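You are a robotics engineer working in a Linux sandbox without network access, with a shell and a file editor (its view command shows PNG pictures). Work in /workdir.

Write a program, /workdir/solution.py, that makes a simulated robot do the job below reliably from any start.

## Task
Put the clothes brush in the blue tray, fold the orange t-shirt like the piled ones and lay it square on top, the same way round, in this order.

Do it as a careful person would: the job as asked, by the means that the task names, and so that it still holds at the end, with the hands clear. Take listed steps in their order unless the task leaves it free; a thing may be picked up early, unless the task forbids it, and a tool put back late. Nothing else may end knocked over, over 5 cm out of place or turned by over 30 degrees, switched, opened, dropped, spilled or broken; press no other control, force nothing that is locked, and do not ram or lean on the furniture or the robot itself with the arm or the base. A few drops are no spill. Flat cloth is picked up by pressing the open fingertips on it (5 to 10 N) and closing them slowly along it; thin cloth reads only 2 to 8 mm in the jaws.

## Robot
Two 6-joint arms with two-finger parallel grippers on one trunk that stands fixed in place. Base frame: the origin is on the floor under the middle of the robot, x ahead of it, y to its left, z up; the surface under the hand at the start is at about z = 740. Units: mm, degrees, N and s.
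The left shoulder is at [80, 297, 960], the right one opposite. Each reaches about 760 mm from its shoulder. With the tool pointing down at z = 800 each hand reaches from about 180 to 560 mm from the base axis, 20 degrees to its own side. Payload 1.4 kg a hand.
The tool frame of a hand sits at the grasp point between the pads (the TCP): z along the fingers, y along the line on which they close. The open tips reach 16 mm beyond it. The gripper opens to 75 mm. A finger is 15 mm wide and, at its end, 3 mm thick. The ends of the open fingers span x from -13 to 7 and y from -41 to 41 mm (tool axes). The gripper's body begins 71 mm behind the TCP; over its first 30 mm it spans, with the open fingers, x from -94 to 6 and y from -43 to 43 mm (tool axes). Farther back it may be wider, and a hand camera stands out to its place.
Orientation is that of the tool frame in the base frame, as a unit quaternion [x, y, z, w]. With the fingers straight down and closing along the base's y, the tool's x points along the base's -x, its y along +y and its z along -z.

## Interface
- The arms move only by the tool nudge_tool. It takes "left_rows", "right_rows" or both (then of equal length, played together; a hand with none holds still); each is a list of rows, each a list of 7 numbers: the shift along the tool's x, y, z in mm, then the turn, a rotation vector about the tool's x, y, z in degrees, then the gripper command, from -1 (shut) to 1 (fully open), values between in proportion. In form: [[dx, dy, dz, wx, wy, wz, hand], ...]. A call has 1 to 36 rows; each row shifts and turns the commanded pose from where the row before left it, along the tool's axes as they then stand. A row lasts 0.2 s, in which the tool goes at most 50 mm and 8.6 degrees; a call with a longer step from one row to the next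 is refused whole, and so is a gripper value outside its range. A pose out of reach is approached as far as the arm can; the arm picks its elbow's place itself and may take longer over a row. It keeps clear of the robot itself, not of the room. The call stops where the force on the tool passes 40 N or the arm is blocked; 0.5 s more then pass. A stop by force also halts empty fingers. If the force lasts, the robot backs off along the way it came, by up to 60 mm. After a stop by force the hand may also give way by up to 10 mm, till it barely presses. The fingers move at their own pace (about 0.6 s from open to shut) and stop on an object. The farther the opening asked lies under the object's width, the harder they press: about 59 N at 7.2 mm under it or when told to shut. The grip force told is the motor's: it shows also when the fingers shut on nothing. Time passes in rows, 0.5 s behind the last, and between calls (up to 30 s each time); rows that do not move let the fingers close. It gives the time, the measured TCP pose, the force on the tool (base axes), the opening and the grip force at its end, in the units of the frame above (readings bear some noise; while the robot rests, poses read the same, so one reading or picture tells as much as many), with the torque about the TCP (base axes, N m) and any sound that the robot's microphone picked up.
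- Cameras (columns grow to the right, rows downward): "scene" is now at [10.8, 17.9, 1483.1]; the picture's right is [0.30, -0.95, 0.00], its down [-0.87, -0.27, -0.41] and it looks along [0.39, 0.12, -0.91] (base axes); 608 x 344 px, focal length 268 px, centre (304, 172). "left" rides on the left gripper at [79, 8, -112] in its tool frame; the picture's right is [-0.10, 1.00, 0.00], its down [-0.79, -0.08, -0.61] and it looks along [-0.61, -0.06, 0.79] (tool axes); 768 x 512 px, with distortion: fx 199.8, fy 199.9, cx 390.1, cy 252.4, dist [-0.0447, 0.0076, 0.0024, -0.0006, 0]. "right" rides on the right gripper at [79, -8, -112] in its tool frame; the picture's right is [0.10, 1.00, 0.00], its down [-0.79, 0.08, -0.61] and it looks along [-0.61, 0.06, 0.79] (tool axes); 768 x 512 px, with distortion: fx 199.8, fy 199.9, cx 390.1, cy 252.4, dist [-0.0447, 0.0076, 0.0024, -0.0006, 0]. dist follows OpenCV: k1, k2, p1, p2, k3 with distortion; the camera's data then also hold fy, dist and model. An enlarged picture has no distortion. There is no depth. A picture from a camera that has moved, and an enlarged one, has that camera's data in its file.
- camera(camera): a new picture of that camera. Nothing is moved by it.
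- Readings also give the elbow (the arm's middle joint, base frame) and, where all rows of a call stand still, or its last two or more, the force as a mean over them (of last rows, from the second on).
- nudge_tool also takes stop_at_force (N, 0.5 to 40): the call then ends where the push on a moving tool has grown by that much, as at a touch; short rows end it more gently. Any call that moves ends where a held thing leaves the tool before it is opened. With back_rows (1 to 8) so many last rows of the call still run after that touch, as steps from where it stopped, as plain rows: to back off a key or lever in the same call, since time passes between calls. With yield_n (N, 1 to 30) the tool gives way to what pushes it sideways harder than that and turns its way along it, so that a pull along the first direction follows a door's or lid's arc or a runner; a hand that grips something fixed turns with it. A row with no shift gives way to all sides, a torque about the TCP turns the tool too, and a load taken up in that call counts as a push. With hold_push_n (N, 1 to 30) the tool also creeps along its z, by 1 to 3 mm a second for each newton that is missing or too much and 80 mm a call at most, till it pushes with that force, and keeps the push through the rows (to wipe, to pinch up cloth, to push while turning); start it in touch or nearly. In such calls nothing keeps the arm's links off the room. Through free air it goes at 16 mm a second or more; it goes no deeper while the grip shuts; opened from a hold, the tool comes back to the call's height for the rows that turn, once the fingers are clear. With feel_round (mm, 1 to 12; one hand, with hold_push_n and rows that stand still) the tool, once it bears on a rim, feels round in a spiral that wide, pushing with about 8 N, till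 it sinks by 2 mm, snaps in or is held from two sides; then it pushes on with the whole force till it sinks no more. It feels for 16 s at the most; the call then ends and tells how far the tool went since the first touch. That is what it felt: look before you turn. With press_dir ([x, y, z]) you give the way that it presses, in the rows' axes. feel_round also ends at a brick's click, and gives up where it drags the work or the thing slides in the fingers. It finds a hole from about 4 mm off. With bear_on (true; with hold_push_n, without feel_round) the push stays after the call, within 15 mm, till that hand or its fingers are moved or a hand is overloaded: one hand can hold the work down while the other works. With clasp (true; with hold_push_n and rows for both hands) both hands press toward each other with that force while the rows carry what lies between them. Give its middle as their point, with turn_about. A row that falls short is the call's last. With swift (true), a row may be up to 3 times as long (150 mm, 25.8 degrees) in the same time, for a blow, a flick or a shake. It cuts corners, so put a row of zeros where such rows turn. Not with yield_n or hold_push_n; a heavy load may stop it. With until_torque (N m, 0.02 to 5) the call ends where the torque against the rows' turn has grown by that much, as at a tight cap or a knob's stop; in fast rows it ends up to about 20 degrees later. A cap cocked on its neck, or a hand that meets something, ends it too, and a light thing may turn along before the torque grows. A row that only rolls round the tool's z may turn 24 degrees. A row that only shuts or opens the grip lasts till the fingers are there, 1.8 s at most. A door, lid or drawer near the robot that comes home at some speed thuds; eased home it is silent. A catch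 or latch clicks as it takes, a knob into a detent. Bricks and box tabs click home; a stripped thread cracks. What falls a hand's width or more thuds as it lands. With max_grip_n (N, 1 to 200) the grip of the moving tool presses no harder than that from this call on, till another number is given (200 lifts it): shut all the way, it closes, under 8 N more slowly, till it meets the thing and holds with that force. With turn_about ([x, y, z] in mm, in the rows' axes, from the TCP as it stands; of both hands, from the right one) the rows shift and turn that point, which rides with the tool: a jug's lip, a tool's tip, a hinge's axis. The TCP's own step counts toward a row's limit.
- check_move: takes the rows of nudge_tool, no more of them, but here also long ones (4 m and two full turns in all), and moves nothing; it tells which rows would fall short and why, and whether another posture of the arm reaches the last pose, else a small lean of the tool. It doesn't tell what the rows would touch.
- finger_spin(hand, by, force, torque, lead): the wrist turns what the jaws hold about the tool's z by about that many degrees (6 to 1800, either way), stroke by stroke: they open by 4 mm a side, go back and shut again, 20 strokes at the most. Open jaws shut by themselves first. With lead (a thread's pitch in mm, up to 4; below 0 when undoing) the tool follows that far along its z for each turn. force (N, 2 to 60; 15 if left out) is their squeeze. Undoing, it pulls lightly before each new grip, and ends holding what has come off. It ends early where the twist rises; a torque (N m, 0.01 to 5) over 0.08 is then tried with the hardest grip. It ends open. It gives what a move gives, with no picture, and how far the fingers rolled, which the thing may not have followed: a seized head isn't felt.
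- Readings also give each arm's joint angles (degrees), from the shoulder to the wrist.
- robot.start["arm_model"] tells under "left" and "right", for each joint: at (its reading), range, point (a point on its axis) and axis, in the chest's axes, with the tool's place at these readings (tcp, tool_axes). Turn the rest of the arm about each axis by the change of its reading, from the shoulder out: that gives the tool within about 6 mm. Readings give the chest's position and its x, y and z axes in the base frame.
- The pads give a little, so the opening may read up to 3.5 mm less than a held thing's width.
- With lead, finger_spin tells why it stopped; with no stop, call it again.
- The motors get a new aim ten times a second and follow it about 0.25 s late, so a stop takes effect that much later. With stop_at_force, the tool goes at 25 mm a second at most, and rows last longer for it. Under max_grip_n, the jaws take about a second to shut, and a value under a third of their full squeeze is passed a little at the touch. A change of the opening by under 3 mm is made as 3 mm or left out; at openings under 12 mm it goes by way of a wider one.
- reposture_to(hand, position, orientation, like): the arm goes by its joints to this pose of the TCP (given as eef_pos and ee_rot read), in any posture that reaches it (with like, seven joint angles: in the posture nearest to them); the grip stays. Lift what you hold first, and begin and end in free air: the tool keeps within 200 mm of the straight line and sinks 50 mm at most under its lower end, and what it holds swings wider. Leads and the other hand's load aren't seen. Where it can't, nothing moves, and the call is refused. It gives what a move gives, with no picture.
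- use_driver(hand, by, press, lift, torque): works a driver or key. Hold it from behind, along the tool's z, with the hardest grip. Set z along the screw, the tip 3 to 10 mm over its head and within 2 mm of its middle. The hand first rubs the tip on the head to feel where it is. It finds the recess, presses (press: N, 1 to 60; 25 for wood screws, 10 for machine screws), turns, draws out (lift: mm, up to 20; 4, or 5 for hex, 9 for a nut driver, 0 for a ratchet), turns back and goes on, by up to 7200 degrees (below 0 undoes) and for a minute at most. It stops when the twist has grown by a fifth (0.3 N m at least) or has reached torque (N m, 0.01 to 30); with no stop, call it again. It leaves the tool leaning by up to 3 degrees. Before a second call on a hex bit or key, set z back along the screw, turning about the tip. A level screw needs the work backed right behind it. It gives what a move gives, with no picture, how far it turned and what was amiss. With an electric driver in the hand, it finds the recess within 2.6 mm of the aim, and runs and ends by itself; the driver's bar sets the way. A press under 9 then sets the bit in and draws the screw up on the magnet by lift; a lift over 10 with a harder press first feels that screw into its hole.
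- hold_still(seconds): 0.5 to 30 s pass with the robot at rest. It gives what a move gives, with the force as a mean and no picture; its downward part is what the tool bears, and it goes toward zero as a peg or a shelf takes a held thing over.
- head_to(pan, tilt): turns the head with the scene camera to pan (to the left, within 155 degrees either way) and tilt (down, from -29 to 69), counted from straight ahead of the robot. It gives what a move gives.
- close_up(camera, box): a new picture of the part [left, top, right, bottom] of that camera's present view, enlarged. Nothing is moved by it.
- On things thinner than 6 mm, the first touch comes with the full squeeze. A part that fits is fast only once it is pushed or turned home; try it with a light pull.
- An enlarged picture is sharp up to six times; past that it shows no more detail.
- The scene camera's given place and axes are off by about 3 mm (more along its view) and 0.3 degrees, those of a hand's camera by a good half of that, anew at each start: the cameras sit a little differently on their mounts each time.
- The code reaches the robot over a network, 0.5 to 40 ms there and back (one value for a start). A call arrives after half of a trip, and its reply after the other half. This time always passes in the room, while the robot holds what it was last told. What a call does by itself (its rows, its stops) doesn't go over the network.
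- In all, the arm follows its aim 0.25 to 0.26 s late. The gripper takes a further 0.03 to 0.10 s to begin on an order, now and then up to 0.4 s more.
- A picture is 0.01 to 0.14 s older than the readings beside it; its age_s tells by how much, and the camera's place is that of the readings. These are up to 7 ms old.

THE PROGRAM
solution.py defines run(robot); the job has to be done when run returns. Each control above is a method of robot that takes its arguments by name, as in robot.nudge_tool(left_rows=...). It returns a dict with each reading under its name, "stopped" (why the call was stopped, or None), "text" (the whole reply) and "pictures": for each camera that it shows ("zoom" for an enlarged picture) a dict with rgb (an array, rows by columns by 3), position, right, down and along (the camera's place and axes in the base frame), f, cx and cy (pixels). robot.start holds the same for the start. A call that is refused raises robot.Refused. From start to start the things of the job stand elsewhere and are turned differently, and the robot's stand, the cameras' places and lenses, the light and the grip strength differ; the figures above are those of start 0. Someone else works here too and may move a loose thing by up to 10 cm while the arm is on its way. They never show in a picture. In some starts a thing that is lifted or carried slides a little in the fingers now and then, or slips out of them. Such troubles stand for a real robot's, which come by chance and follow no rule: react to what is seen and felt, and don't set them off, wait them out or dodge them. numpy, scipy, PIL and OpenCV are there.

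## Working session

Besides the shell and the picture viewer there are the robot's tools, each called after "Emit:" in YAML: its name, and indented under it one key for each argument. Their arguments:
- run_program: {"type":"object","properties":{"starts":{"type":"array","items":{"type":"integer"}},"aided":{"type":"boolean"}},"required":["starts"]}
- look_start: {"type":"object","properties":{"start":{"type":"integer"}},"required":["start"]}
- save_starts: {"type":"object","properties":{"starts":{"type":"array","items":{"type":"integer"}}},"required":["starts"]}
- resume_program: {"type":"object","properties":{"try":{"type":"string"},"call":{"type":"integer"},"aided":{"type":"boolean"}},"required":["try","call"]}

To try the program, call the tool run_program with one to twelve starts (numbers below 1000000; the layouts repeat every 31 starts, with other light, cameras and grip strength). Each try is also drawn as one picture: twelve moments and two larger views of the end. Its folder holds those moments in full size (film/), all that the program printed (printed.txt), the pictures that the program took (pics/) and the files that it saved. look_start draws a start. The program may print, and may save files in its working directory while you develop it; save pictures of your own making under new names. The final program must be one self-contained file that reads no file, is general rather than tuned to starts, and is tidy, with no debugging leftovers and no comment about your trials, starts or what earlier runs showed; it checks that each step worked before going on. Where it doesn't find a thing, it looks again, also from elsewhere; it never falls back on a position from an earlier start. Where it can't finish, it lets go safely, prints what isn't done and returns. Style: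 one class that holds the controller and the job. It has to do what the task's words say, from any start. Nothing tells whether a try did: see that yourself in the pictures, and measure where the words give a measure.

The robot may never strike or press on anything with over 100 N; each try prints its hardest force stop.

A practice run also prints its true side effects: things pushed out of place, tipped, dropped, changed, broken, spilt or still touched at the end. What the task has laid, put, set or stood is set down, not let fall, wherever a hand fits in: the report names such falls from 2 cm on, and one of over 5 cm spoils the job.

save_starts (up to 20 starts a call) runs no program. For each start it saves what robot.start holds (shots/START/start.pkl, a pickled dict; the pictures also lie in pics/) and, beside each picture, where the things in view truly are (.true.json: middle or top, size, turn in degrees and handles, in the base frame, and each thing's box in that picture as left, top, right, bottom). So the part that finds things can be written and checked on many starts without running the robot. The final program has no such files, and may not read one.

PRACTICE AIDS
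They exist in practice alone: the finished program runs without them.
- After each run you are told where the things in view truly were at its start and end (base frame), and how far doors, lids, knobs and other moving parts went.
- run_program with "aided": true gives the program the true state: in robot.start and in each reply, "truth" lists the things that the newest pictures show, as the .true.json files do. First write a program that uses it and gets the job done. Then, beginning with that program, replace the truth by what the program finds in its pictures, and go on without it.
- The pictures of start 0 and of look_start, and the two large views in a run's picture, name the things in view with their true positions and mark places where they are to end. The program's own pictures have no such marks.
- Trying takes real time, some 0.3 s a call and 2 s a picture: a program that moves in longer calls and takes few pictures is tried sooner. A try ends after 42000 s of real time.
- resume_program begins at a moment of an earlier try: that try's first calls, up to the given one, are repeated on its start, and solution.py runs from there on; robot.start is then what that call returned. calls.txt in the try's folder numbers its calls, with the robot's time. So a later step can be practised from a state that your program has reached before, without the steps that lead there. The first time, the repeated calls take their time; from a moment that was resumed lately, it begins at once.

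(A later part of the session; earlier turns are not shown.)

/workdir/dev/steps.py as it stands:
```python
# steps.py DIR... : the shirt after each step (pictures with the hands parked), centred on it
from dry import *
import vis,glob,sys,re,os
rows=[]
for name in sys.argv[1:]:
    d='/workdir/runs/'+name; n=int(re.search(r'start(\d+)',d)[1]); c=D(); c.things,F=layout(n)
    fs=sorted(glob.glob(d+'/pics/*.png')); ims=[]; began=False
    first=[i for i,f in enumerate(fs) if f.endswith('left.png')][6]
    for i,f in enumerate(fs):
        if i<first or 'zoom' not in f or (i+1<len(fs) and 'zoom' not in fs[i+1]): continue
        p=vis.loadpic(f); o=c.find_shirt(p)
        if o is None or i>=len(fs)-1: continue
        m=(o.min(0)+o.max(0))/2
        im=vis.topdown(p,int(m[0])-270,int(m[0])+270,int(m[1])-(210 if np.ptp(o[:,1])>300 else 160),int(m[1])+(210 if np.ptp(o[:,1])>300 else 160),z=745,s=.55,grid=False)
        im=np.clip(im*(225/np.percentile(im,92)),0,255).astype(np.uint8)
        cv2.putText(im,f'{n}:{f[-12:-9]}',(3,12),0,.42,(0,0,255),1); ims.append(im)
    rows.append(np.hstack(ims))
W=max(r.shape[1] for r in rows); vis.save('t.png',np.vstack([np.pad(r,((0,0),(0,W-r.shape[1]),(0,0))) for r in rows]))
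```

View /workdir/dev/t.png

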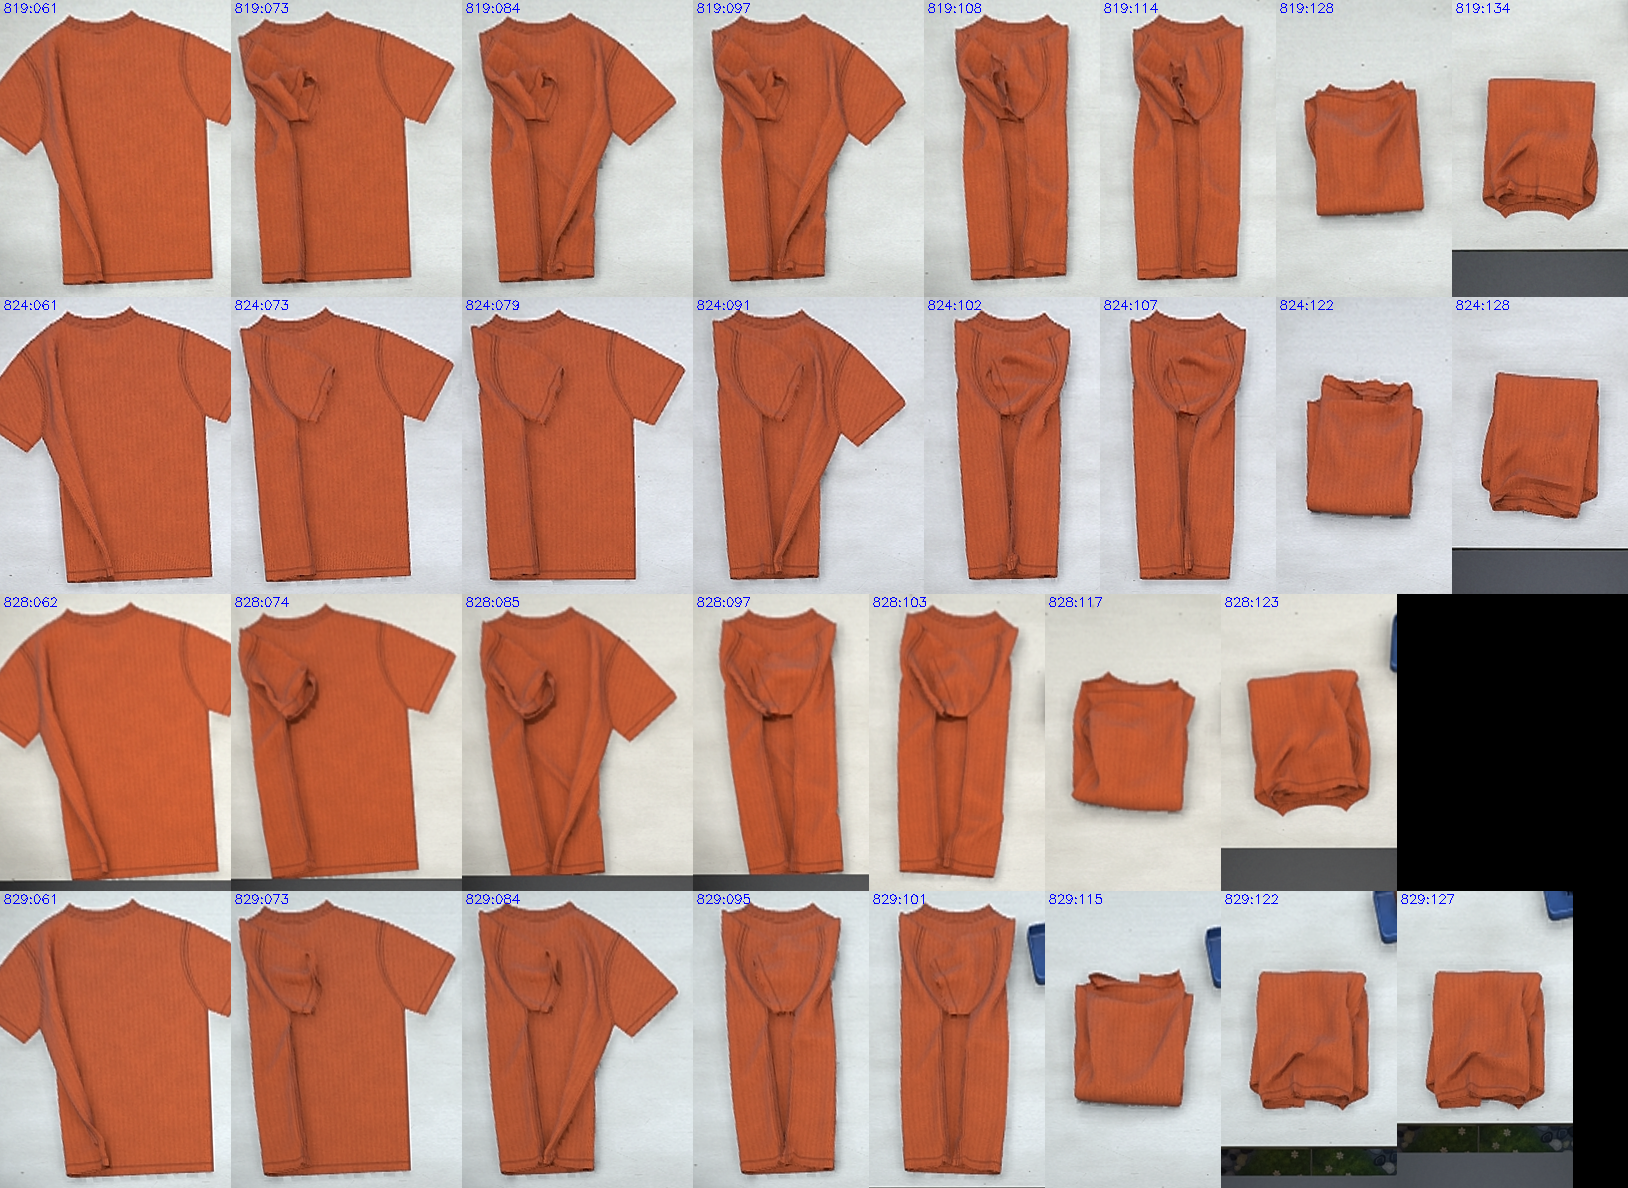

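View /workdir/dev/u.png

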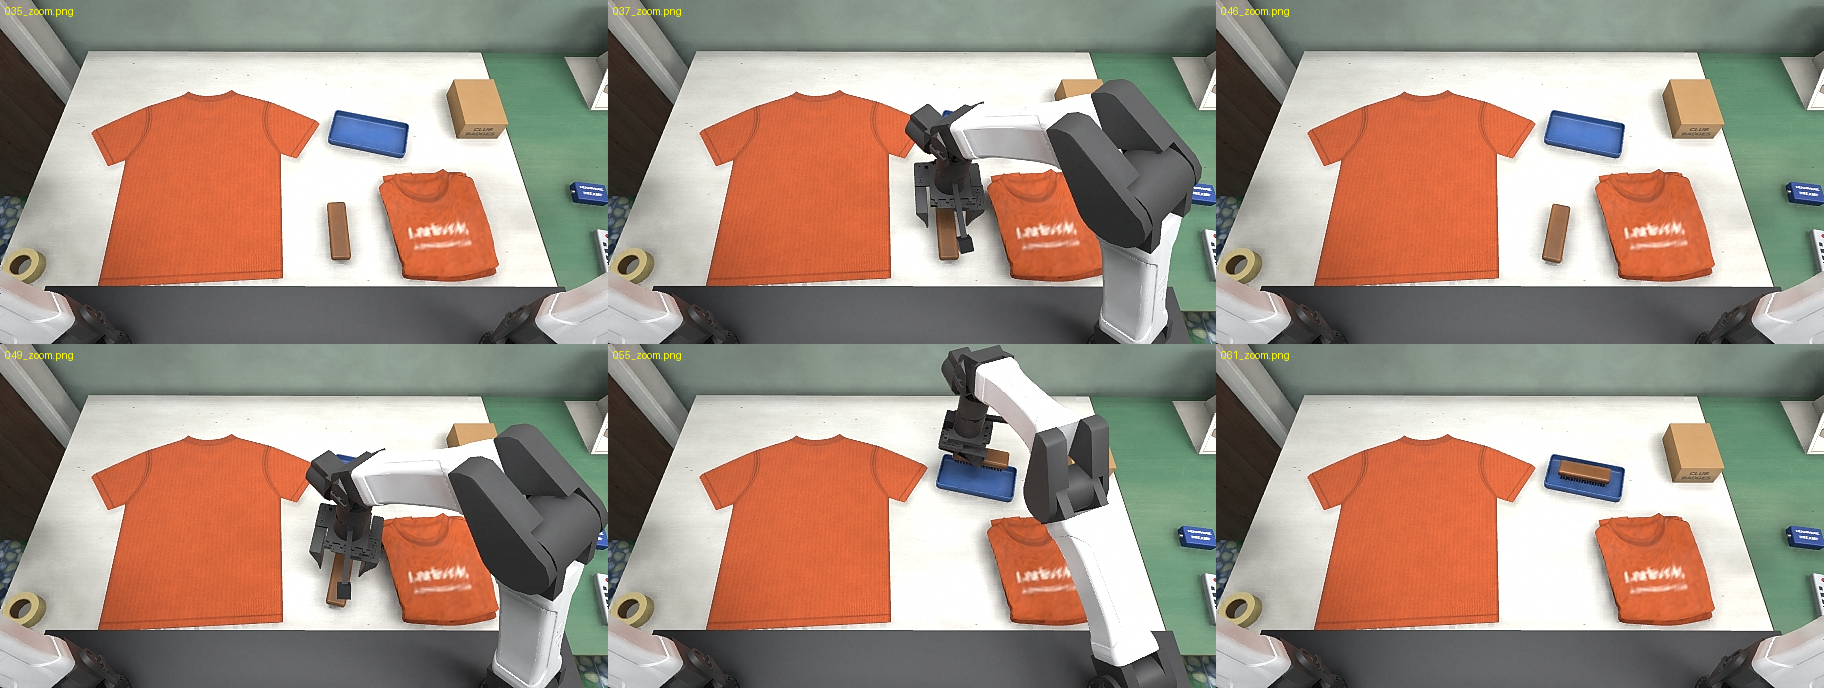

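Emit:
run_program:
  starts: [832,833,834,835,836,837,838,839,840,841]

```text
start 832: the program ran to its end; ended at 253 s after 112 calls; force stops 0; side effects: none; picture: runs/070_start832/film.png
truly, at the start (base frame, mm): clothes brush middle [337.0, -71.0, 757.0], turned 160.0 degrees; tee tray top [642.0, -153.0, 744.0], turned -107.0 degrees; orange t-shirt middle [454.0, 240.0, 742.0], its own corners (two of the hem, then the upper outer ends) [[204.0, 45.0, 742.0], [185.0, 409.0, 743.0], [567.0, 521.0, 743.0], [595.0, -27.0, 743.0]], the middle of its top edge [678.0, 252.0, 742.0], 100% lying open; folded club shirt middle [310.0, -267.0, 771.0], turned -91.0 degrees; folded club shirt middle [308.0, -276.0, 750.0], turned -94.0 degrees; paper tape roll middle [224.0, 560.0, 752.0], turned -90.0 degrees
truly, at the end (base frame, mm): clothes brush middle [644.0, -149.0, 761.0], turned 78.0 degrees; tee tray top [642.0, -153.0, 744.0], turned -107.0 degrees; orange t-shirt middle [300.0, -269.0, 794.0], its own corners (two of the hem, then the upper outer ends) [[418.0, -222.0, 789.0], [410.0, -306.0, 789.0], [337.0, -223.0, 795.0], [361.0, -304.0, 794.0]], the middle of its top edge [424.0, -282.0, 784.0], 27% lying open; paper tape roll middle [224.0, 560.0, 752.0], turned -90.0 degrees; remote middle [249.0, -620.0, 749.0], turned -10.0 degrees; preamp middle [389.0, -630.0, 751.0], turned -98.0 degrees; mailer left inner wall middle [306.0, -741.0, 741.0], turned to 0.0 degrees (shut 90.0, open 0.0); mailer left wall top middle [306.0, -775.0, 741.0], turned to 0.0 degrees (shut 90.0, open 0.0); folded club shirt middle [310.0, -267.0, 771.0], turned -91.0 degrees; folded club shirt middle [308.0, -276.0, 750.0], turned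 -94.0 degrees; mailer left outer wall middle [306.0, -810.0, 741.0], turned to -0.0 degrees (shut 90.0, open 0.0); mailer left front ear middle [217.0, -819.0, 741.0], turned to -0.0 degrees (shut 90.0, open 0.0); mailer left back ear middle [395.0, -819.0, 741.0], turned to 0.0 degrees (shut 90.0, open 0.0); badge carton middle [614.0, -420.0, 770.0], turned -90.0 degrees; mailer left lid wing middle [486.0, -830.0, 741.0], turned to 0.0 degrees (shut 90.0, open 0.0)
truly, parts that move: mailer left inner wall turns from 90 (shut) to 0 (open) degrees: 0 at the start, 0 to 0 on the way, 0 at the end; mailer left wall top turns from 90 (shut) to 0 (open) degrees: 0 at the start, 0 to 0 on the way, 0 at the end; mailer left outer wall turns from 90 (shut) to 0 (open) degrees: -0 at the start, -0 to -0 on the way, -0 at the end; mailer left back ear turns from 90 (shut) to 0 (open) degrees: 0 at the start, 0 to 0 on the way, 0 at the end; mailer left lid wing turns from 90 (shut) to 0 (open) degrees: 0 at the start, 0 to 0 on the way, 0 at the end; mailer left front ear turns from 90 (shut) to 0 (open) degrees: -0 at the start, -0 to -0 on the way, -0 at the end

start 833: the program ran to its end; ended at 253 s after 112 calls; force stops 0; side effects: none; picture: runs/070_start833/film.png
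truly, at the start (base frame, mm): clothes brush middle [264.0, -2.0, 757.0], turned -3.0 degrees; tee tray top [558.0, -204.0, 744.0], turned -64.0 degrees; orange t-shirt middle [454.0, 240.0, 742.0], its own corners (two of the hem, then the upper outer ends) [[204.0, 45.0, 742.0], [185.0, 409.0, 743.0], [567.0, 521.0, 743.0], [595.0, -27.0, 743.0]], the middle of its top edge [678.0, 252.0, 742.0], 100% lying open; folded club shirt middle [310.0, -253.0, 771.0], turned -90.0 degrees; folded club shirt middle [307.0, -262.0, 750.0], turned -93.0 degrees; blue tray middle [558.0, -204.0, 751.0], turned -64.0 degrees; paper tape roll middle [224.0, 560.0, 752.0], turned -90.0 degrees
truly, at the end (base frame, mm): clothes brush middle [558.0, -201.0, 761.0], turned -65.0 degrees; tee tray top [558.0, -204.0, 744.0], turned -64.0 degrees; orange t-shirt middle [305.0, -254.0, 795.0], its own corners (two of the hem, then the upper outer ends) [[429.0, -170.0, 783.0], [405.0, -335.0, 799.0], [347.0, -219.0, 795.0], [382.0, -276.0, 789.0]], the middle of its top edge [426.0, -267.0, 783.0], 28% lying open; paper tape roll middle [224.0, 560.0, 752.0], turned -90.0 degrees; remote middle [249.0, -620.0, 749.0], turned -10.0 degrees; preamp middle [389.0, -630.0, 751.0], turned -98.0 degrees; mailer left inner wall middle [306.0, -741.0, 741.0], turned to 0.0 degrees (shut 90.0, open 0.0); mailer left wall top middle [306.0, -775.0, 741.0], turned to 0.0 degrees (shut 90.0, open 0.0); folded club shirt middle [309.0, -253.0, 771.0], turned -90.0 degrees; folded club shirt middle [307.0, -262.0, 750.0], turned -93.0 degrees; mailer left outer wall middle [306.0, -810.0, 741.0], turned to -0.0 degrees (shut 90.0, open 0.0); mailer left back ear middle [395.0, -819.0,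 741.0], turned to 0.0 degrees (shut 90.0, open 0.0); mailer left front ear middle [217.0, -819.0, 741.0], turned to -0.0 degrees (shut 90.0, open 0.0); badge carton middle [614.0, -420.0, 770.0], turned -90.0 degrees; mailer left lid wing middle [486.0, -830.0, 741.0], turned to 0.0 degrees (shut 90.0, open 0.0)
truly, parts that move: mailer left inner wall turns from 90 (shut) to 0 (open) degrees: 0 at the start, 0 to 0 on the way, 0 at the end; mailer left wall top turns from 90 (shut) to 0 (open) degrees: 0 at the start, 0 to 0 on the way, 0 at the end; mailer left outer wall turns from 90 (shut) to 0 (open) degrees: -0 at the start, -0 to -0 on the way, -0 at the end; mailer left back ear turns from 90 (shut) to 0 (open) degrees: 0 at the start, 0 to 0 on the way, 0 at the end; mailer left lid wing turns from 90 (shut) to 0 (open) degrees: 0 at the start, 0 to 0 on the way, 0 at the end; mailer left front ear turns from 90 (shut) to 0 (open) degrees: -0 at the start, -0 to -0 on the way, -0 at the end

start 834: the program ran to its end; ended at 260 s after 116 calls; force stops 0; side effects: none; picture: runs/070_start834/film.png
truly, at the start (base frame, mm): clothes brush middle [448.0, 19.0, 757.0], turned -27.0 degrees; tee tray top [647.0, -142.0, 744.0], turned -62.0 degrees; orange t-shirt middle [504.0, 290.0, 742.0], its own corners (two of the hem, then the upper outer ends) [[254.0, 95.0, 742.0], [235.0, 459.0, 743.0], [617.0, 571.0, 743.0], [645.0, 23.0, 743.0]], the middle of its top edge [728.0, 302.0, 742.0], 100% lying open; remote middle [299.0, -570.0, 749.0], turned -10.0 degrees; preamp middle [439.0, -580.0, 751.0], turned -98.0 degrees; folded club shirt middle [368.0, -219.0, 771.0], turned -83.0 degrees; mailer left inner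 wall middle [356.0, -691.0, 741.0], turned to 0.0 degrees (shut 90.0, open 0.0); folded club shirt middle [371.0, -223.0, 750.0], turned -86.0 degrees; mailer left wall top middle [356.0, -725.0, 741.0], turned to 0.0 degrees (shut 90.0, open 0.0); badge carton middle [664.0, -370.0, 770.0], turned -90.0 degrees; mailer left outer wall middle [356.0, -760.0, 741.0], turned to -0.0 degrees (shut 90.0, open 0.0); mailer left back ear middle [445.0, -769.0, 741.0], turned to 0.0 degrees (shut 90.0, open 0.0); mailer left front ear middle [267.0, -769.0, 741.0], turned to -0.0 degrees (shut 90.0, open 0.0); mailer left lid wing middle [536.0, -780.0, 741.0], turned to 0.0 degrees (shut 90.0, open 0.0); paper tape roll middle [274.0, 610.0, 752.0], turned -90.0 degrees
truly, at the end (base frame, mm): clothes brush middle [655.0, -139.0, 761.0], turned 122.0 degrees; tee tray top [647.0, -143.0, 744.0], turned -62.0 degrees; orange t-shirt middle [348.0, -220.0, 793.0], its own corners (two of the hem, then the upper outer ends) [[446.0, -144.0, 797.0], [469.0, -251.0, 791.0], [378.0, -182.0, 798.0], [413.0, -243.0, 791.0]], the middle of its top edge [471.0, -224.0, 788.0], 29% lying open; remote middle [299.0, -570.0, 749.0], turned -10.0 degrees; paper tape roll middle [274.0, 610.0, 752.0], turned -90.0 degrees; preamp middle [439.0, -580.0, 751.0], turned -98.0 degrees; mailer left inner wall middle [356.0, -691.0, 741.0], turned to 0.0 degrees (shut 90.0, open 0.0); mailer left wall top middle [356.0, -725.0, 741.0], turned to 0.0 degrees (shut 90.0, open 0.0); mailer left outer wall middle [356.0, -760.0, 741.0], turned to -0.0 degrees (shut 90.0, open 0.0); mailer left front ear middle [267.0, -769.0, 741.0], turned to -0.0 degrees (shut 90.0, open 0.0); mailer left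 back ear middle [445.0, -769.0, 741.0], turned to 0.0 degrees (shut 90.0, open 0.0); mailer left lid wing middle [536.0, -780.0, 741.0], turned to 0.0 degrees (shut 90.0, open 0.0); folded club shirt middle [368.0, -219.0, 771.0], turned -83.0 degrees; folded club shirt middle [371.0, -223.0, 750.0], turned -86.0 degrees; mailer front wall middle [266.0, -890.0, 741.0], turned to 0.0 degrees (shut 90.0, open 0.0); mailer middle [356.0, -890.0, 741.0], turned -90.0 degrees
truly, parts that move: mailer left inner wall turns from 90 (shut) to 0 (open) degrees: 0 at the start, 0 to 0 on the way, 0 at the end; mailer left wall top turns from 90 (shut) to 0 (open) degrees: 0 at the start, 0 to 0 on the way, 0 at the end; mailer left outer wall turns from 90 (shut) to 0 (open) degrees: -0 at the start, -0 to -0 on the way, -0 at the end; mailer left back ear turns from 90 (shut) to 0 (open) degrees: 0 at the start, 0 to 0 on the way, 0 at the end; mailer left front ear turns from 90 (shut) to 0 (open) degrees: -0 at the start, -0 to -0 on the way, -0 at the end; mailer left lid wing turns from 90 (shut) to 0 (open) degrees: 0 at the start, 0 to 0 on the way, 0 at the end; mailer front wall turns from 90 (shut) to 0 (open) degrees: 0 at the start, 0 to 0 on the way, 0 at the end; mailer back wall turns from 90 (shut) to 0 (open) degrees: -0 at the start, -0 to -0 on the way, -0 at the end

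start 835: the program ran to its end; ended at 257 s after 112 calls; force stops 0; side effects: none; picture: runs/070_start835/film.png
truly, at the start (base frame, mm): clothes brush middle [300.0, -107.0, 757.0], turned -39.0 degrees; tee tray top [624.0, -210.0, 744.0], turned -104.0 degrees; orange t-shirt middle [454.0, 190.0, 742.0], its own corners (two of the hem, then the upper outer ends) [[204.0, -5.0, 742.0], [185.0, 359.0, 743.0], [567.0, 471.0, 743.0], [595.0, -77.0, 743.0]], the middle of its top edge [678.0, 202.0, 742.0], 100% lying open; folded club shirt middle [314.0, -306.0, 771.0], turned -91.0 degrees; folded club shirt middle [312.0, -315.0, 750.0], turned -93.0 degrees; blue tray middle [624.0, -210.0, 751.0], turned -104.0 degrees; paper tape roll middle [224.0, 510.0, 752.0], turned -90.0 degrees
truly, at the end (base frame, mm): clothes brush middle [629.0, -207.0, 761.0], turned -105.0 degrees; tee tray top [624.0, -210.0, 744.0], turned -104.0 degrees; orange t-shirt middle [311.0, -314.0, 793.0], its own corners (two of the hem, then the upper outer ends) [[421.0, -250.0, 790.0], [414.0, -384.0, 789.0], [361.0, -287.0, 792.0], [365.0, -340.0, 792.0]], the middle of its top edge [440.0, -323.0, 776.0], 30% lying open; paper tape roll middle [224.0, 510.0, 752.0], turned -90.0 degrees; remote middle [249.0, -670.0, 749.0], turned -10.0 degrees; preamp middle [389.0, -680.0, 751.0], turned -98.0 degrees; folded club shirt middle [314.0, -306.0, 771.0], turned -91.0 degrees; folded club shirt middle [312.0, -315.0, 750.0], turned -93.0 degrees; mailer left inner wall middle [306.0, -791.0, 741.0], turned to 0.0 degrees (shut 90.0, open 0.0); mailer left wall top middle [306.0, -825.0, 741.0], turned to 0.0 degrees (shut 90.0, open 0.0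); badge carton middle [614.0, -470.0, 770.0], turned -90.0 degrees; mailer left outer wall middle [306.0, -860.0, 741.0], turned to -0.0 degrees (shut 90.0, open 0.0); mailer left front ear middle [217.0, -869.0, 741.0], turned to -0.0 degrees (shut 90.0, open 0.0); mailer left back ear middle [395.0, -869.0, 741.0], turned to 0.0 degrees (shut 90.0, open 0.0)
truly, parts that move: mailer left inner wall turns from 90 (shut) to 0 (open) degrees: 0 at the start, 0 to 0 on the way, 0 at the end; mailer left wall top turns from 90 (shut) to 0 (open) degrees: 0 at the start, 0 to 0 on the way, 0 at the end; mailer left outer wall turns from 90 (shut) to 0 (open) degrees: -0 at the start, -0 to -0 on the way, -0 at the end; mailer left front ear turns from 90 (shut) to 0 (open) degrees: -0 at the start, -0 to -0 on the way, -0 at the end; mailer left back ear turns from 90 (shut) to 0 (open) degrees: 0 at the start, 0 to 0 on the way, 0 at the end; mailer left lid wing turns from 90 (shut) to 0 (open) degrees: 0 at the start, 0 to 0 on the way, 0 at the end; room door lever turns from 0 (shut) to 40 (open) degrees: -0 at the start, -0 to -0 on the way, -0 at the end

start 836: the program ran to its end; ended at 266 s after 112 calls; force stops 0; side effects: none; picture: runs/070_start836/film.png
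truly, at the start (base frame, mm): clothes brush middle [388.0, -111.0, 757.0], turned -23.0 degrees; tee tray top [562.0, -202.0, 744.0], turned -82.0 degrees; orange t-shirt middle [469.0, 222.0, 742.0], its own corners (two of the hem, then the upper outer ends) [[217.0, 30.0, 742.0], [202.0, 394.0, 743.0], [585.0, 502.0, 743.0], [607.0, -47.0, 743.0]], the middle of its top edge [693.0, 231.0, 742.0], 100% lying open; folded club shirt middle [320.0, -296.0, 771.0], turned -94.0 degrees; folded club shirt middle [317.0, -308.0, 750.0], turned -97.0 degrees; remote middle [249.0, -620.0, 749.0], turned -10.0 degrees; preamp middle [389.0, -630.0, 751.0], turned -98.0 degrees; mailer left inner wall middle [306.0, -741.0, 741.0], turned to 0.0 degrees (shut 90.0, open 0.0); badge carton middle [614.0, -420.0, 770.0], turned -90.0 degrees; mailer left wall top middle [306.0, -775.0, 741.0], turned to 0.0 degrees (shut 90.0, open 0.0); blue tray middle [562.0, -202.0, 751.0], turned -82.0 degrees; mailer left outer wall middle [306.0, -810.0, 741.0], turned to -0.0 degrees (shut 90.0, open 0.0); mailer left front ear middle [217.0, -819.0, 741.0], turned to -0.0 degrees (shut 90.0, open 0.0); mailer left back ear middle [395.0, -819.0, 741.0], turned to 0.0 degrees (shut 90.0, open 0.0)
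truly, at the end (base frame, mm): clothes brush middle [566.0, -195.0, 761.0], turned -81.0 degrees; tee tray top [562.0, -202.0, 744.0], turned -82.0 degrees; orange t-shirt middle [307.0, -297.0, 793.0], its own corners (two of the hem, then the upper outer ends) [[427.0, -267.0, 786.0], [416.0, -350.0, 786.0], [341.0, -248.0, 795.0], [351.0, -342.0, 791.0]], the middle of its top edge [430.0, -315.0, 783.0], 27% lying open; paper tape roll middle [224.0, 560.0, 752.0], turned -90.0 degrees; remote middle [249.0, -620.0, 749.0], turned -10.0 degrees; preamp middle [389.0, -630.0, 751.0], turned -98.0 degrees; mailer left inner wall middle [306.0, -741.0, 741.0], turned to 0.0 degrees (shut 90.0, open 0.0); folded club shirt middle [320.0, -296.0, 771.0], turned -94.0 degrees; mailer left wall top middle [306.0, -775.0, 741.0], turned to 0.0 degrees (shut 90.0, open 0.0); folded club shirt middle [317.0, -308.0, 750.0], turned -97.0 degrees; mailer left outer wall middle [306.0, -810.0, 741.0], turned to -0.0 degrees (shut 90.0, open 0.0); mailer left back ear middle [395.0, -819.0, 741.0], turned to 0.0 degrees (shut 90.0, open 0.0); mailer left front ear middle [217.0, -819.0, 741.0], turned to -0.0 degrees (shut 90.0, open 0.0); badge carton middle [614.0, -420.0, 770.0], turned -90.0 degrees; mailer left lid wing middle [486.0, -830.0, 741.0], turned to 0.0 degrees (shut 90.0, open 0.0)
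truly, parts that move: mailer left inner wall turns from 90 (shut) to 0 (open) degrees: 0 at the start, 0 to 0 on the way, 0 at the end; mailer left wall top turns from 90 (shut) to 0 (open) degrees: 0 at the start, 0 to 0 on the way, 0 at the end; mailer left outer wall turns from 90 (shut) to 0 (open) degrees: -0 at the start, -0 to -0 on the way, -0 at the end; mailer left front ear turns from 90 (shut) to 0 (open) degrees: -0 at the start, -0 to -0 on the way, -0 at the end; mailer left back ear turns from 90 (shut) to 0 (open) degrees: 0 at the start, 0 to 0 on the way, 0 at the end; mailer left lid wing turns from 90 (shut) to 0 (open) degrees: 0 at the start, 0 to 0 on the way, 0 at the end

start 837: the program ran to its end; ended at 273 s after 117 calls; force stops 0; side effects: none; picture: runs/070_start837/film.png
truly, at the start (base frame, mm): clothes brush middle [325.0, -70.0, 757.0], turned 168.0 degrees; tee tray top [603.0, -215.0, 744.0], turned -129.0 degrees; orange t-shirt middle [454.0, 240.0, 742.0], its own corners (two of the hem, then the upper outer ends) [[204.0, 45.0, 742.0], [185.0, 409.0, 743.0], [567.0, 521.0, 743.0], [595.0, -27.0, 743.0]], the middle of its top edge [678.0, 252.0, 742.0], 100% lying open; folded club shirt middle [323.0, -282.0, 771.0], turned -86.0 degrees; folded club shirt middle [324.0, -288.0, 750.0], turned -89.0 degrees; blue tray middle [603.0, -215.0, 751.0], turned -129.0 degrees
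truly, at the end (base frame, mm): clothes brush middle [602.0, -216.0, 761.0], turned -119.0 degrees; tee tray top [603.0, -215.0, 744.0], turned -129.0 degrees; orange t-shirt middle [328.0, -287.0, 793.0], its own corners (two of the hem, then the upper outer ends) [[421.0, -155.0, 749.0], [446.0, -376.0, 788.0], [369.0, -267.0, 788.0], [425.0, -227.0, 784.0]], the middle of its top edge [446.0, -331.0, 781.0], 32% lying open; paper tape roll middle [224.0, 560.0, 752.0], turned -90.0 degrees; remote middle [249.0, -620.0, 749.0], turned -10.0 degrees; preamp middle [389.0, -630.0, 751.0], turned -98.0 degrees; mailer left inner wall middle [306.0, -741.0, 741.0], turned to 0.0 degrees (shut 90.0, open 0.0); mailer left wall top middle [306.0, -775.0, 741.0], turned to 0.0 degrees (shut 90.0, open 0.0); folded club shirt middle [323.0, -282.0, 771.0], turned -86.0 degrees; folded club shirt middle [324.0, -288.0, 750.0], turned -89.0 degrees; mailer left outer wall middle [306.0, -810.0, 741.0], turned to -0.0 degrees (shut 90.0, open 0.0); mailer left front ear middle [217.0, -819.0, 741.0], turned to -0.0 degrees (shut 90.0, open 0.0); mailer left back ear middle [395.0, -819.0, 741.0], turned to 0.0 degrees (shut 90.0, open 0.0); badge carton middle [614.0, -420.0, 770.0], turned -90.0 degrees; mailer left lid wing middle [486.0, -830.0, 741.0], turned to 0.0 degrees (shut 90.0, open 0.0); mailer middle [306.0, -940.0, 741.0], turned -90.0 degrees
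truly, parts that move: mailer left inner wall turns from 90 (shut) to 0 (open) degrees: 0 at the start, 0 to 0 on the way, 0 at the end; mailer left outer wall turns from 90 (shut) to 0 (open) degrees: -0 at the start, -0 to -0 on the way, -0 at the end; mailer left front ear turns from 90 (shut) to 0 (open) degrees: -0 at the start, -0 to -0 on the way, -0 at the end; mailer left back ear turns from 90 (shut) to 0 (open) degrees: 0 at the start, 0 to 0 on the way, 0 at the end; mailer left lid wing turns from 90 (shut) to 0 (open) degrees: 0 at the start, 0 to 0 on the way, 0 at the end; mailer left wall top turns from 90 (shut) to 0 (open) degrees: 0 at the start, 0 to 0 on the way, 0 at the end; mailer back wall turns from 90 (shut) to 0 (open) degrees: -0 at the start, -0 to -0 on the way, -0 at the end

start 838: the program ran to its end; ended at 257 s after 116 calls; force stops 0; side effects: none; picture: runs/070_start838/film.png
truly, at the start (base frame, mm): clothes brush middle [270.0, -142.0, 757.0], turned -10.0 degrees; tee tray top [542.0, -237.0, 744.0], turned -95.0 degrees; orange t-shirt middle [454.0, 190.0, 742.0], its own corners (two of the hem, then the upper outer ends) [[204.0, -5.0, 742.0], [185.0, 359.0, 743.0], [567.0, 471.0, 743.0], [595.0, -77.0, 743.0]], the middle of its top edge [678.0, 202.0, 742.0], 100% lying open; folded club shirt middle [310.0, -307.0, 771.0], turned -86.0 degrees; folded club shirt middle [311.0, -313.0, 750.0], turned -89.0 degrees; blue tray middle [542.0, -237.0, 751.0], turned -95.0 degrees; paper tape roll middle [224.0, 510.0, 752.0], turned -90.0 degrees
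truly, at the end (base frame, mm): clothes brush middle [543.0, -239.0, 761.0], turned 84.0 degrees; tee tray top [542.0, -237.0, 744.0], turned -95.0 degrees; orange t-shirt middle [303.0, -311.0, 793.0], its own corners (two of the hem, then the upper outer ends) [[419.0, -239.0, 786.0], [421.0, -370.0, 786.0], [347.0, -280.0, 791.0], [355.0, -342.0, 788.0]], the middle of its top edge [424.0, -307.0, 784.0], 29% lying open; paper tape roll middle [224.0, 510.0, 752.0], turned -90.0 degrees; remote middle [249.0, -670.0, 749.0], turned -10.0 degrees; preamp middle [389.0, -680.0, 751.0], turned -98.0 degrees; folded club shirt middle [310.0, -307.0, 771.0], turned -86.0 degrees; mailer left inner wall middle [306.0, -791.0, 741.0], turned to 0.0 degrees (shut 90.0, open 0.0); folded club shirt middle [311.0, -313.0, 750.0], turned -89.0 degrees; mailer left wall top middle [306.0, -825.0, 741.0], turned to 0.0 degrees (shut 90.0, open 0.0); mailer left outer wall middle [306.0, -860.0, 741.0], turned to -0.0 degrees (shut 90.0, open 0.0); badge carton middle [614.0, -470.0, 770.0], turned -90.0 degrees; mailer left front ear middle [217.0, -869.0, 741.0], turned to -0.0 degrees (shut 90.0, open 0.0); mailer left back ear middle [395.0, -869.0, 741.0], turned to 0.0 degrees (shut 90.0, open 0.0); mailer left lid wing middle [486.0, -880.0, 741.0], turned to 0.0 degrees (shut 90.0, open 0.0)
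truly, parts that move: mailer left inner wall turns from 90 (shut) to 0 (open) degrees: 0 at the start, 0 to 0 on the way, 0 at the end; mailer left lid wing turns from 90 (shut) to 0 (open) degrees: 0 at the start, 0 to 0 on the way, 0 at the end; mailer left outer wall turns from 90 (shut) to 0 (open) degrees: -0 at the start, -0 to -0 on the way, -0 at the end; mailer left front ear turns from 90 (shut) to 0 (open) degrees: -0 at the start, -0 to -0 on the way, -0 at the end; mailer left back ear turns from 90 (shut) to 0 (open) degrees: 0 at the start, 0 to 0 on the way, 0 at the end; mailer left wall top turns from 90 (shut) to 0 (open) degrees: 0 at the start, 0 to 0 on the way, 0 at the end

start 839: the program ran to its end; ended at 277 s after 125 calls; force stops 0; side effects: none; picture: runs/070_start839/film.png
truly, at the start (base frame, mm): clothes brush middle [413.0, -230.0, 757.0], turned -29.0 degrees; orange t-shirt middle [454.0, 90.0, 742.0], its own corners (two of the hem, then the upper outer ends) [[204.0, -105.0, 742.0], [185.0, 259.0, 743.0], [567.0, 371.0, 743.0], [595.0, -177.0, 743.0]], the middle of its top edge [678.0, 102.0, 742.0], 100% lying open; folded club shirt middle [304.0, -424.0, 771.0], turned -90.0 degrees; folded club shirt middle [301.0, -433.0, 750.0], turned -92.0 degrees; blue tray middle [602.0, -343.0, 751.0], turned -57.0 degrees; paper tape roll middle [224.0, 410.0, 752.0], turned -90.0 degrees
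truly, at the end (base frame, mm): clothes brush middle [599.0, -338.0, 763.0], turned -59.0 degrees; tee tray top [606.0, -345.0, 744.0], turned -57.0 degrees; orange t-shirt middle [296.0, -420.0, 795.0], its own corners (two of the hem, then the upper outer ends) [[414.0, -373.0, 786.0], [397.0, -456.0, 794.0], [355.0, -392.0, 801.0], [342.0, -457.0, 796.0]], the middle of its top edge [422.0, -416.0, 781.0], 28% lying open; folded club shirt middle [304.0, -424.0, 771.0], turned -90.0 degrees; folded club shirt middle [301.0, -433.0, 750.0], turned -92.0 degrees; paper tape roll middle [224.0, 410.0, 752.0], turned -90.0 degrees; remote middle [249.0, -770.0, 749.0], turned -10.0 degrees; preamp middle [389.0, -780.0, 751.0], turned -98.0 degrees; badge carton middle [614.0, -570.0, 770.0], turned -90.0 degrees; mailer left inner wall middle [306.0, -891.0, 741.0], turned to 0.0 degrees (shut 90.0, open 0.0); blue tray middle [606.0, -345.0, 751.0], turned -57.0 degrees; mailer left wall top middle [306.0, -925.0, 741.0], turned to 0.0 degrees (shut 90.0, open 0.0)
truly, parts that move: mailer left inner wall turns from 90 (shut) to 0 (open) degrees: 0 at the start, 0 to 0 on the way, 0 at the end; room door lever turns from 0 (shut) to 40 (open) degrees: -0 at the start, -0 to -0 on the way, -0 at the end; mailer left wall top turns from 90 (shut) to 0 (open) degrees: 0 at the start, 0 to 0 on the way, 0 at the end

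start 840: the program ran to its end; ended at 267 s after 112 calls; force stops 0; side effects: none; picture: runs/070_start840/film.png
truly, at the start (base frame, mm): clothes brush middle [233.0, -166.0, 757.0], turned 8.0 degrees; tee tray top [600.0, -259.0, 744.0], turned -84.0 degrees; orange t-shirt middle [454.0, 140.0, 742.0], its own corners (two of the hem, then the upper outer ends) [[204.0, -55.0, 742.0], [185.0, 309.0, 743.0], [567.0, 421.0, 743.0], [595.0, -127.0, 743.0]], the middle of its top edge [678.0, 152.0, 742.0], 100% lying open; folded club shirt middle [322.0, -346.0, 771.0], turned -84.0 degrees; folded club shirt middle [325.0, -350.0, 750.0], turned -87.0 degrees; blue tray middle [600.0, -259.0, 751.0], turned -84.0 degrees; paper tape roll middle [224.0, 460.0, 752.0], turned -90.0 degrees
truly, at the end (base frame, mm): clothes brush middle [599.0, -253.0, 761.0], turned -84.0 degrees; tee tray top [600.0, -259.0, 744.0], turned -84.0 degrees; orange t-shirt middle [313.0, -352.0, 796.0], its own corners (two of the hem, then the upper outer ends) [[407.0, -321.0, 792.0], [415.0, -373.0, 787.0], [380.0, -313.0, 799.0], [388.0, -378.0, 798.0]], the middle of its top edge [438.0, -339.0, 783.0], 27% lying open; paper tape roll middle [224.0, 460.0, 752.0], turned -90.0 degrees; folded club shirt middle [322.0, -346.0, 771.0], turned -84.0 degrees; folded club shirt middle [325.0, -350.0, 750.0], turned -87.0 degrees; remote middle [249.0, -720.0, 749.0], turned -10.0 degrees; preamp middle [389.0, -730.0, 751.0], turned -98.0 degrees; badge carton middle [614.0, -520.0, 770.0], turned -90.0 degrees; mailer left inner wall middle [306.0, -841.0, 741.0], turned to 0.0 degrees (shut 90.0, open 0.0); mailer left wall top middle [306.0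, -875.0, 741.0], turned to 0.0 degrees (shut 90.0, open 0.0); mailer left outer wall middle [306.0, -910.0, 741.0], turned to -0.0 degrees (shut 90.0, open 0.0); mailer left back ear middle [395.0, -919.0, 741.0], turned to 0.0 degrees (shut 90.0, open 0.0); mailer left front ear middle [217.0, -919.0, 741.0], turned to -0.0 degrees (shut 90.0, open 0.0)
truly, parts that move: mailer left inner wall turns from 90 (shut) to 0 (open) degrees: 0 at the start, 0 to 0 on the way, 0 at the end; mailer left back ear turns from 90 (shut) to 0 (open) degrees: 0 at the start, 0 to 0 on the way, 0 at the end; mailer left front ear turns from 90 (shut) to 0 (open) degrees: -0 at the start, -0 to -0 on the way, -0 at the end; mailer left outer wall turns from 90 (shut) to 0 (open) degrees: -0 at the start, -0 to -0 on the way, -0 at the end; room door lever turns from 0 (shut) to 40 (open) degrees: -0 at the start, -0 to -0 on the way, -0 at the end; mailer left wall top turns from 90 (shut) to 0 (open) degrees: 0 at the start, 0 to 0 on the way, 0 at the end

start 841: the program ran to its end; ended at 251 s after 116 calls; force stops 0; side effects: none; picture: runs/070_start841/film.png
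truly, at the start (base frame, mm): clothes brush middle [381.0, -35.0, 757.0], turned -47.0 degrees; tee tray top [636.0, -230.0, 744.0], turned -93.0 degrees; orange t-shirt middle [554.0, 240.0, 742.0], its own corners (two of the hem, then the upper outer ends) [[304.0, 45.0, 742.0], [285.0, 409.0, 743.0], [667.0, 521.0, 743.0], [695.0, -27.0, 743.0]], the middle of its top edge [778.0, 252.0, 742.0], 100% lying open; folded club shirt middle [412.0, -257.0, 771.0], turned -87.0 degrees; folded club shirt middle [411.0, -264.0, 750.0], turned -90.0 degrees
truly, at the end (base frame, mm): clothes brush middle [642.0, -229.0, 761.0], turned -95.0 degrees; tee tray top [636.0, -230.0, 744.0], turned -93.0 degrees; orange t-shirt middle [407.0, -262.0, 795.0], its own corners (two of the hem, then the upper outer ends) [[528.0, -233.0, 790.0], [529.0, -335.0, 787.0], [450.0, -222.0, 811.0], [460.0, -275.0, 788.0]], the middle of its top edge [526.0, -256.0, 795.0], 27% lying open; paper tape roll middle [324.0, 560.0, 752.0], turned -90.0 degrees; remote middle [349.0, -620.0, 749.0], turned -10.0 degrees; preamp middle [489.0, -630.0, 751.0], turned -98.0 degrees; mailer left inner wall middle [406.0, -741.0, 741.0], turned to 0.0 degrees (shut 90.0, open 0.0); mailer left wall top middle [406.0, -775.0, 741.0], turned to 0.0 degrees (shut 90.0, open 0.0); mailer left front ear middle [317.0, -819.0, 741.0], turned to -0.0 degrees (shut 90.0, open 0.0); mailer left outer wall middle [406.0, -810.0, 741.0], turned to -0.0 degrees (shut 90.0, open 0.0); folded club shirt middle [412.0, -257.0, 771.0], turned -87.0 degrees; folded club shirt middle [411.0, -264.0, 750.0], turned -90.0 degrees; mailer left back ear middle [495.0, -819.0, 741.0], turned to 0.0 degrees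 (shut 90.0, open 0.0)
truly, parts that move: mailer left inner wall turns from 90 (shut) to 0 (open) degrees: 0 at the start, 0 to 0 on the way, 0 at the end; mailer left wall top turns from 90 (shut) to 0 (open) degrees: 0 at the start, 0 to 0 on the way, 0 at the end; mailer left front ear turns from 90 (shut) to 0 (open) degrees: -0 at the start, -0 to -0 on the way, -0 at the end; mailer left outer wall turns from 90 (shut) to 0 (open) degrees: -0 at the start, -0 to -0 on the way, -0 at the end; mailer left back ear turns from 90 (shut) to 0 (open) degrees: 0 at the start, 0 to 0 on the way, 0 at the end; mailer front wall turns from 90 (shut) to 0 (open) degrees: 0 at the start, 0 to 0 on the way, 0 at the end; mailer left lid wing turns from 90 (shut) to 0 (open) degrees: 0 at the start, 0 to 0 on the way, 0 at the end
```

```bash
cd /workdir/dev; python steps.py 070_start837 070_start834 070_start839; cp t.png u.png; python fin.py 070; python meas.py 070; cat ../runs/070_start*/printed.txt; for n in 832 833 834 835 836 837 838 839 840 841; do echo -n "$n: "; awk '{printf "%s", substr($4,1,2)=="nu"?"n":substr($4,1,2)=="ca"?"c":substr($4,1,2)=="cl"?"Z":substr($4,1,2)=="re"?"R":"H"}' ../runs/070_start$n/calls.txt | cut -c28-; echo; done | grep -v '^$'
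```

```text
070_start832 L26 right    6 left(shoulder)   -0 width  221 far   -2 print [-21.  -4.] turn  0.5
070_start833 L27 right    8 left(shoulder)    6 width  229 far   -8 print [-22.  -4.] turn  0.3
070_start834 L28 right    0 left(shoulder)   10 width  225 far   -9 print [-35.   4.] turn -4.7
070_start835 L29 right   18 left(shoulder)   -2 width  231 far    1 print [ -8. -13.] turn -1.5
070_start836 L30 right   -0 left(shoulder)   -2 width  213 far  -10 print [-28.  -2.] turn -3.6
070_start837 L 0 right   16 left(shoulder)   22 width  253 far    3 print [-12. -34.] turn -7.7
070_start838 L 1 right    6 left(shoulder)    4 width  226 far  -10 print [-29.   2.] turn  1.1
070_start839 L 2 right   -2 left(shoulder)    4 width  218 far   -4 print [-17.   2.] turn -2.1
070_start840 L 3 right    2 left(shoulder)    4 width  221 far   -7 print [-18.  -6.] turn  3.0
070_start841 L 4 right    4 left(shoulder)   12 width  230 far   -6 print [-26.  13.] turn -5.2
832: nZnZnnnnZnnnZZnZcnnnnnZnZcnnnnnZnZcnnnnnZnZcnnnnnZnnnZnZccnnnnnnnZnnnnZZnZccnnnnnnnZZ
833: nZnZnnnnZnnnZZnZcnnnnnZnZcnnnnnZnZcnnnnnZnZcnnnnnZnnnZnZccnnnnnnnZnnnnZZnZccnnnnnnnZZ
834: nZnZnnnnZnnnZZnZcnnnnnZnZcnnnnnZnZcnnnnnZnZcnnnnnZnnnZnZccnnnnnnnZnnnnZnnnZZnZccnnnnnnnZZ
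835: nZnZnnnnZnnnZZnZcnnnnnZnZcnnnnnZnZcnnnnnZnZcnnnnnZnnnZnZccnnnnnnnZnnnnZZnZccnnnnnnnZZ
836: nZnZnnnnZnnnZZnZcnnnnnZnZcnnnnnZnZcnnnnnZnZcnnnnnZnnnZnZccnnnnnnnZnnnnZZnZccnnnnnnnZZ
837: nZnZnnnnZnnnZZnZcnnnnnZnZcnnncnnnnnZnZcnnnnnZnZcnnnnnZnnnZnZccnnnnnnnZnnnnnZZnZccnnnnnnnZZ
838: nZnZnnnnZnnnZZnZcnnnnnZnZcnnncnnnnnZnZcnnnnnZnZcnnnnnZnnnZnZccnnnnnnnZnnnnZZnZccnnnnnnnZZ
839: nZnZnnnnnnRZnZnnnnZnnnZZnZcnnnnnZnZcnnnnnZnZcnnnnnZnZcnnnnnZnnnZnZccnnnnnnnZnnnnZZnZccnnnnnnnnRRZZ
840: nZnZnnnnZnnnZZnZcnnnnnZnZcnnnnnZnZcnnnnnZnZcnnnnnZnnnZnZccnnnnnnnZnnnnZZnZccnnnnnnnZZ
841: nZnZnnnnZnnnZZnZcnnnnnZnZcnnnnnZnZcnnnnnZnZcnnnnnZnnnZnZccnnnnnnnZnnnnZnnnZZnZccnnnnnnnZZ
```

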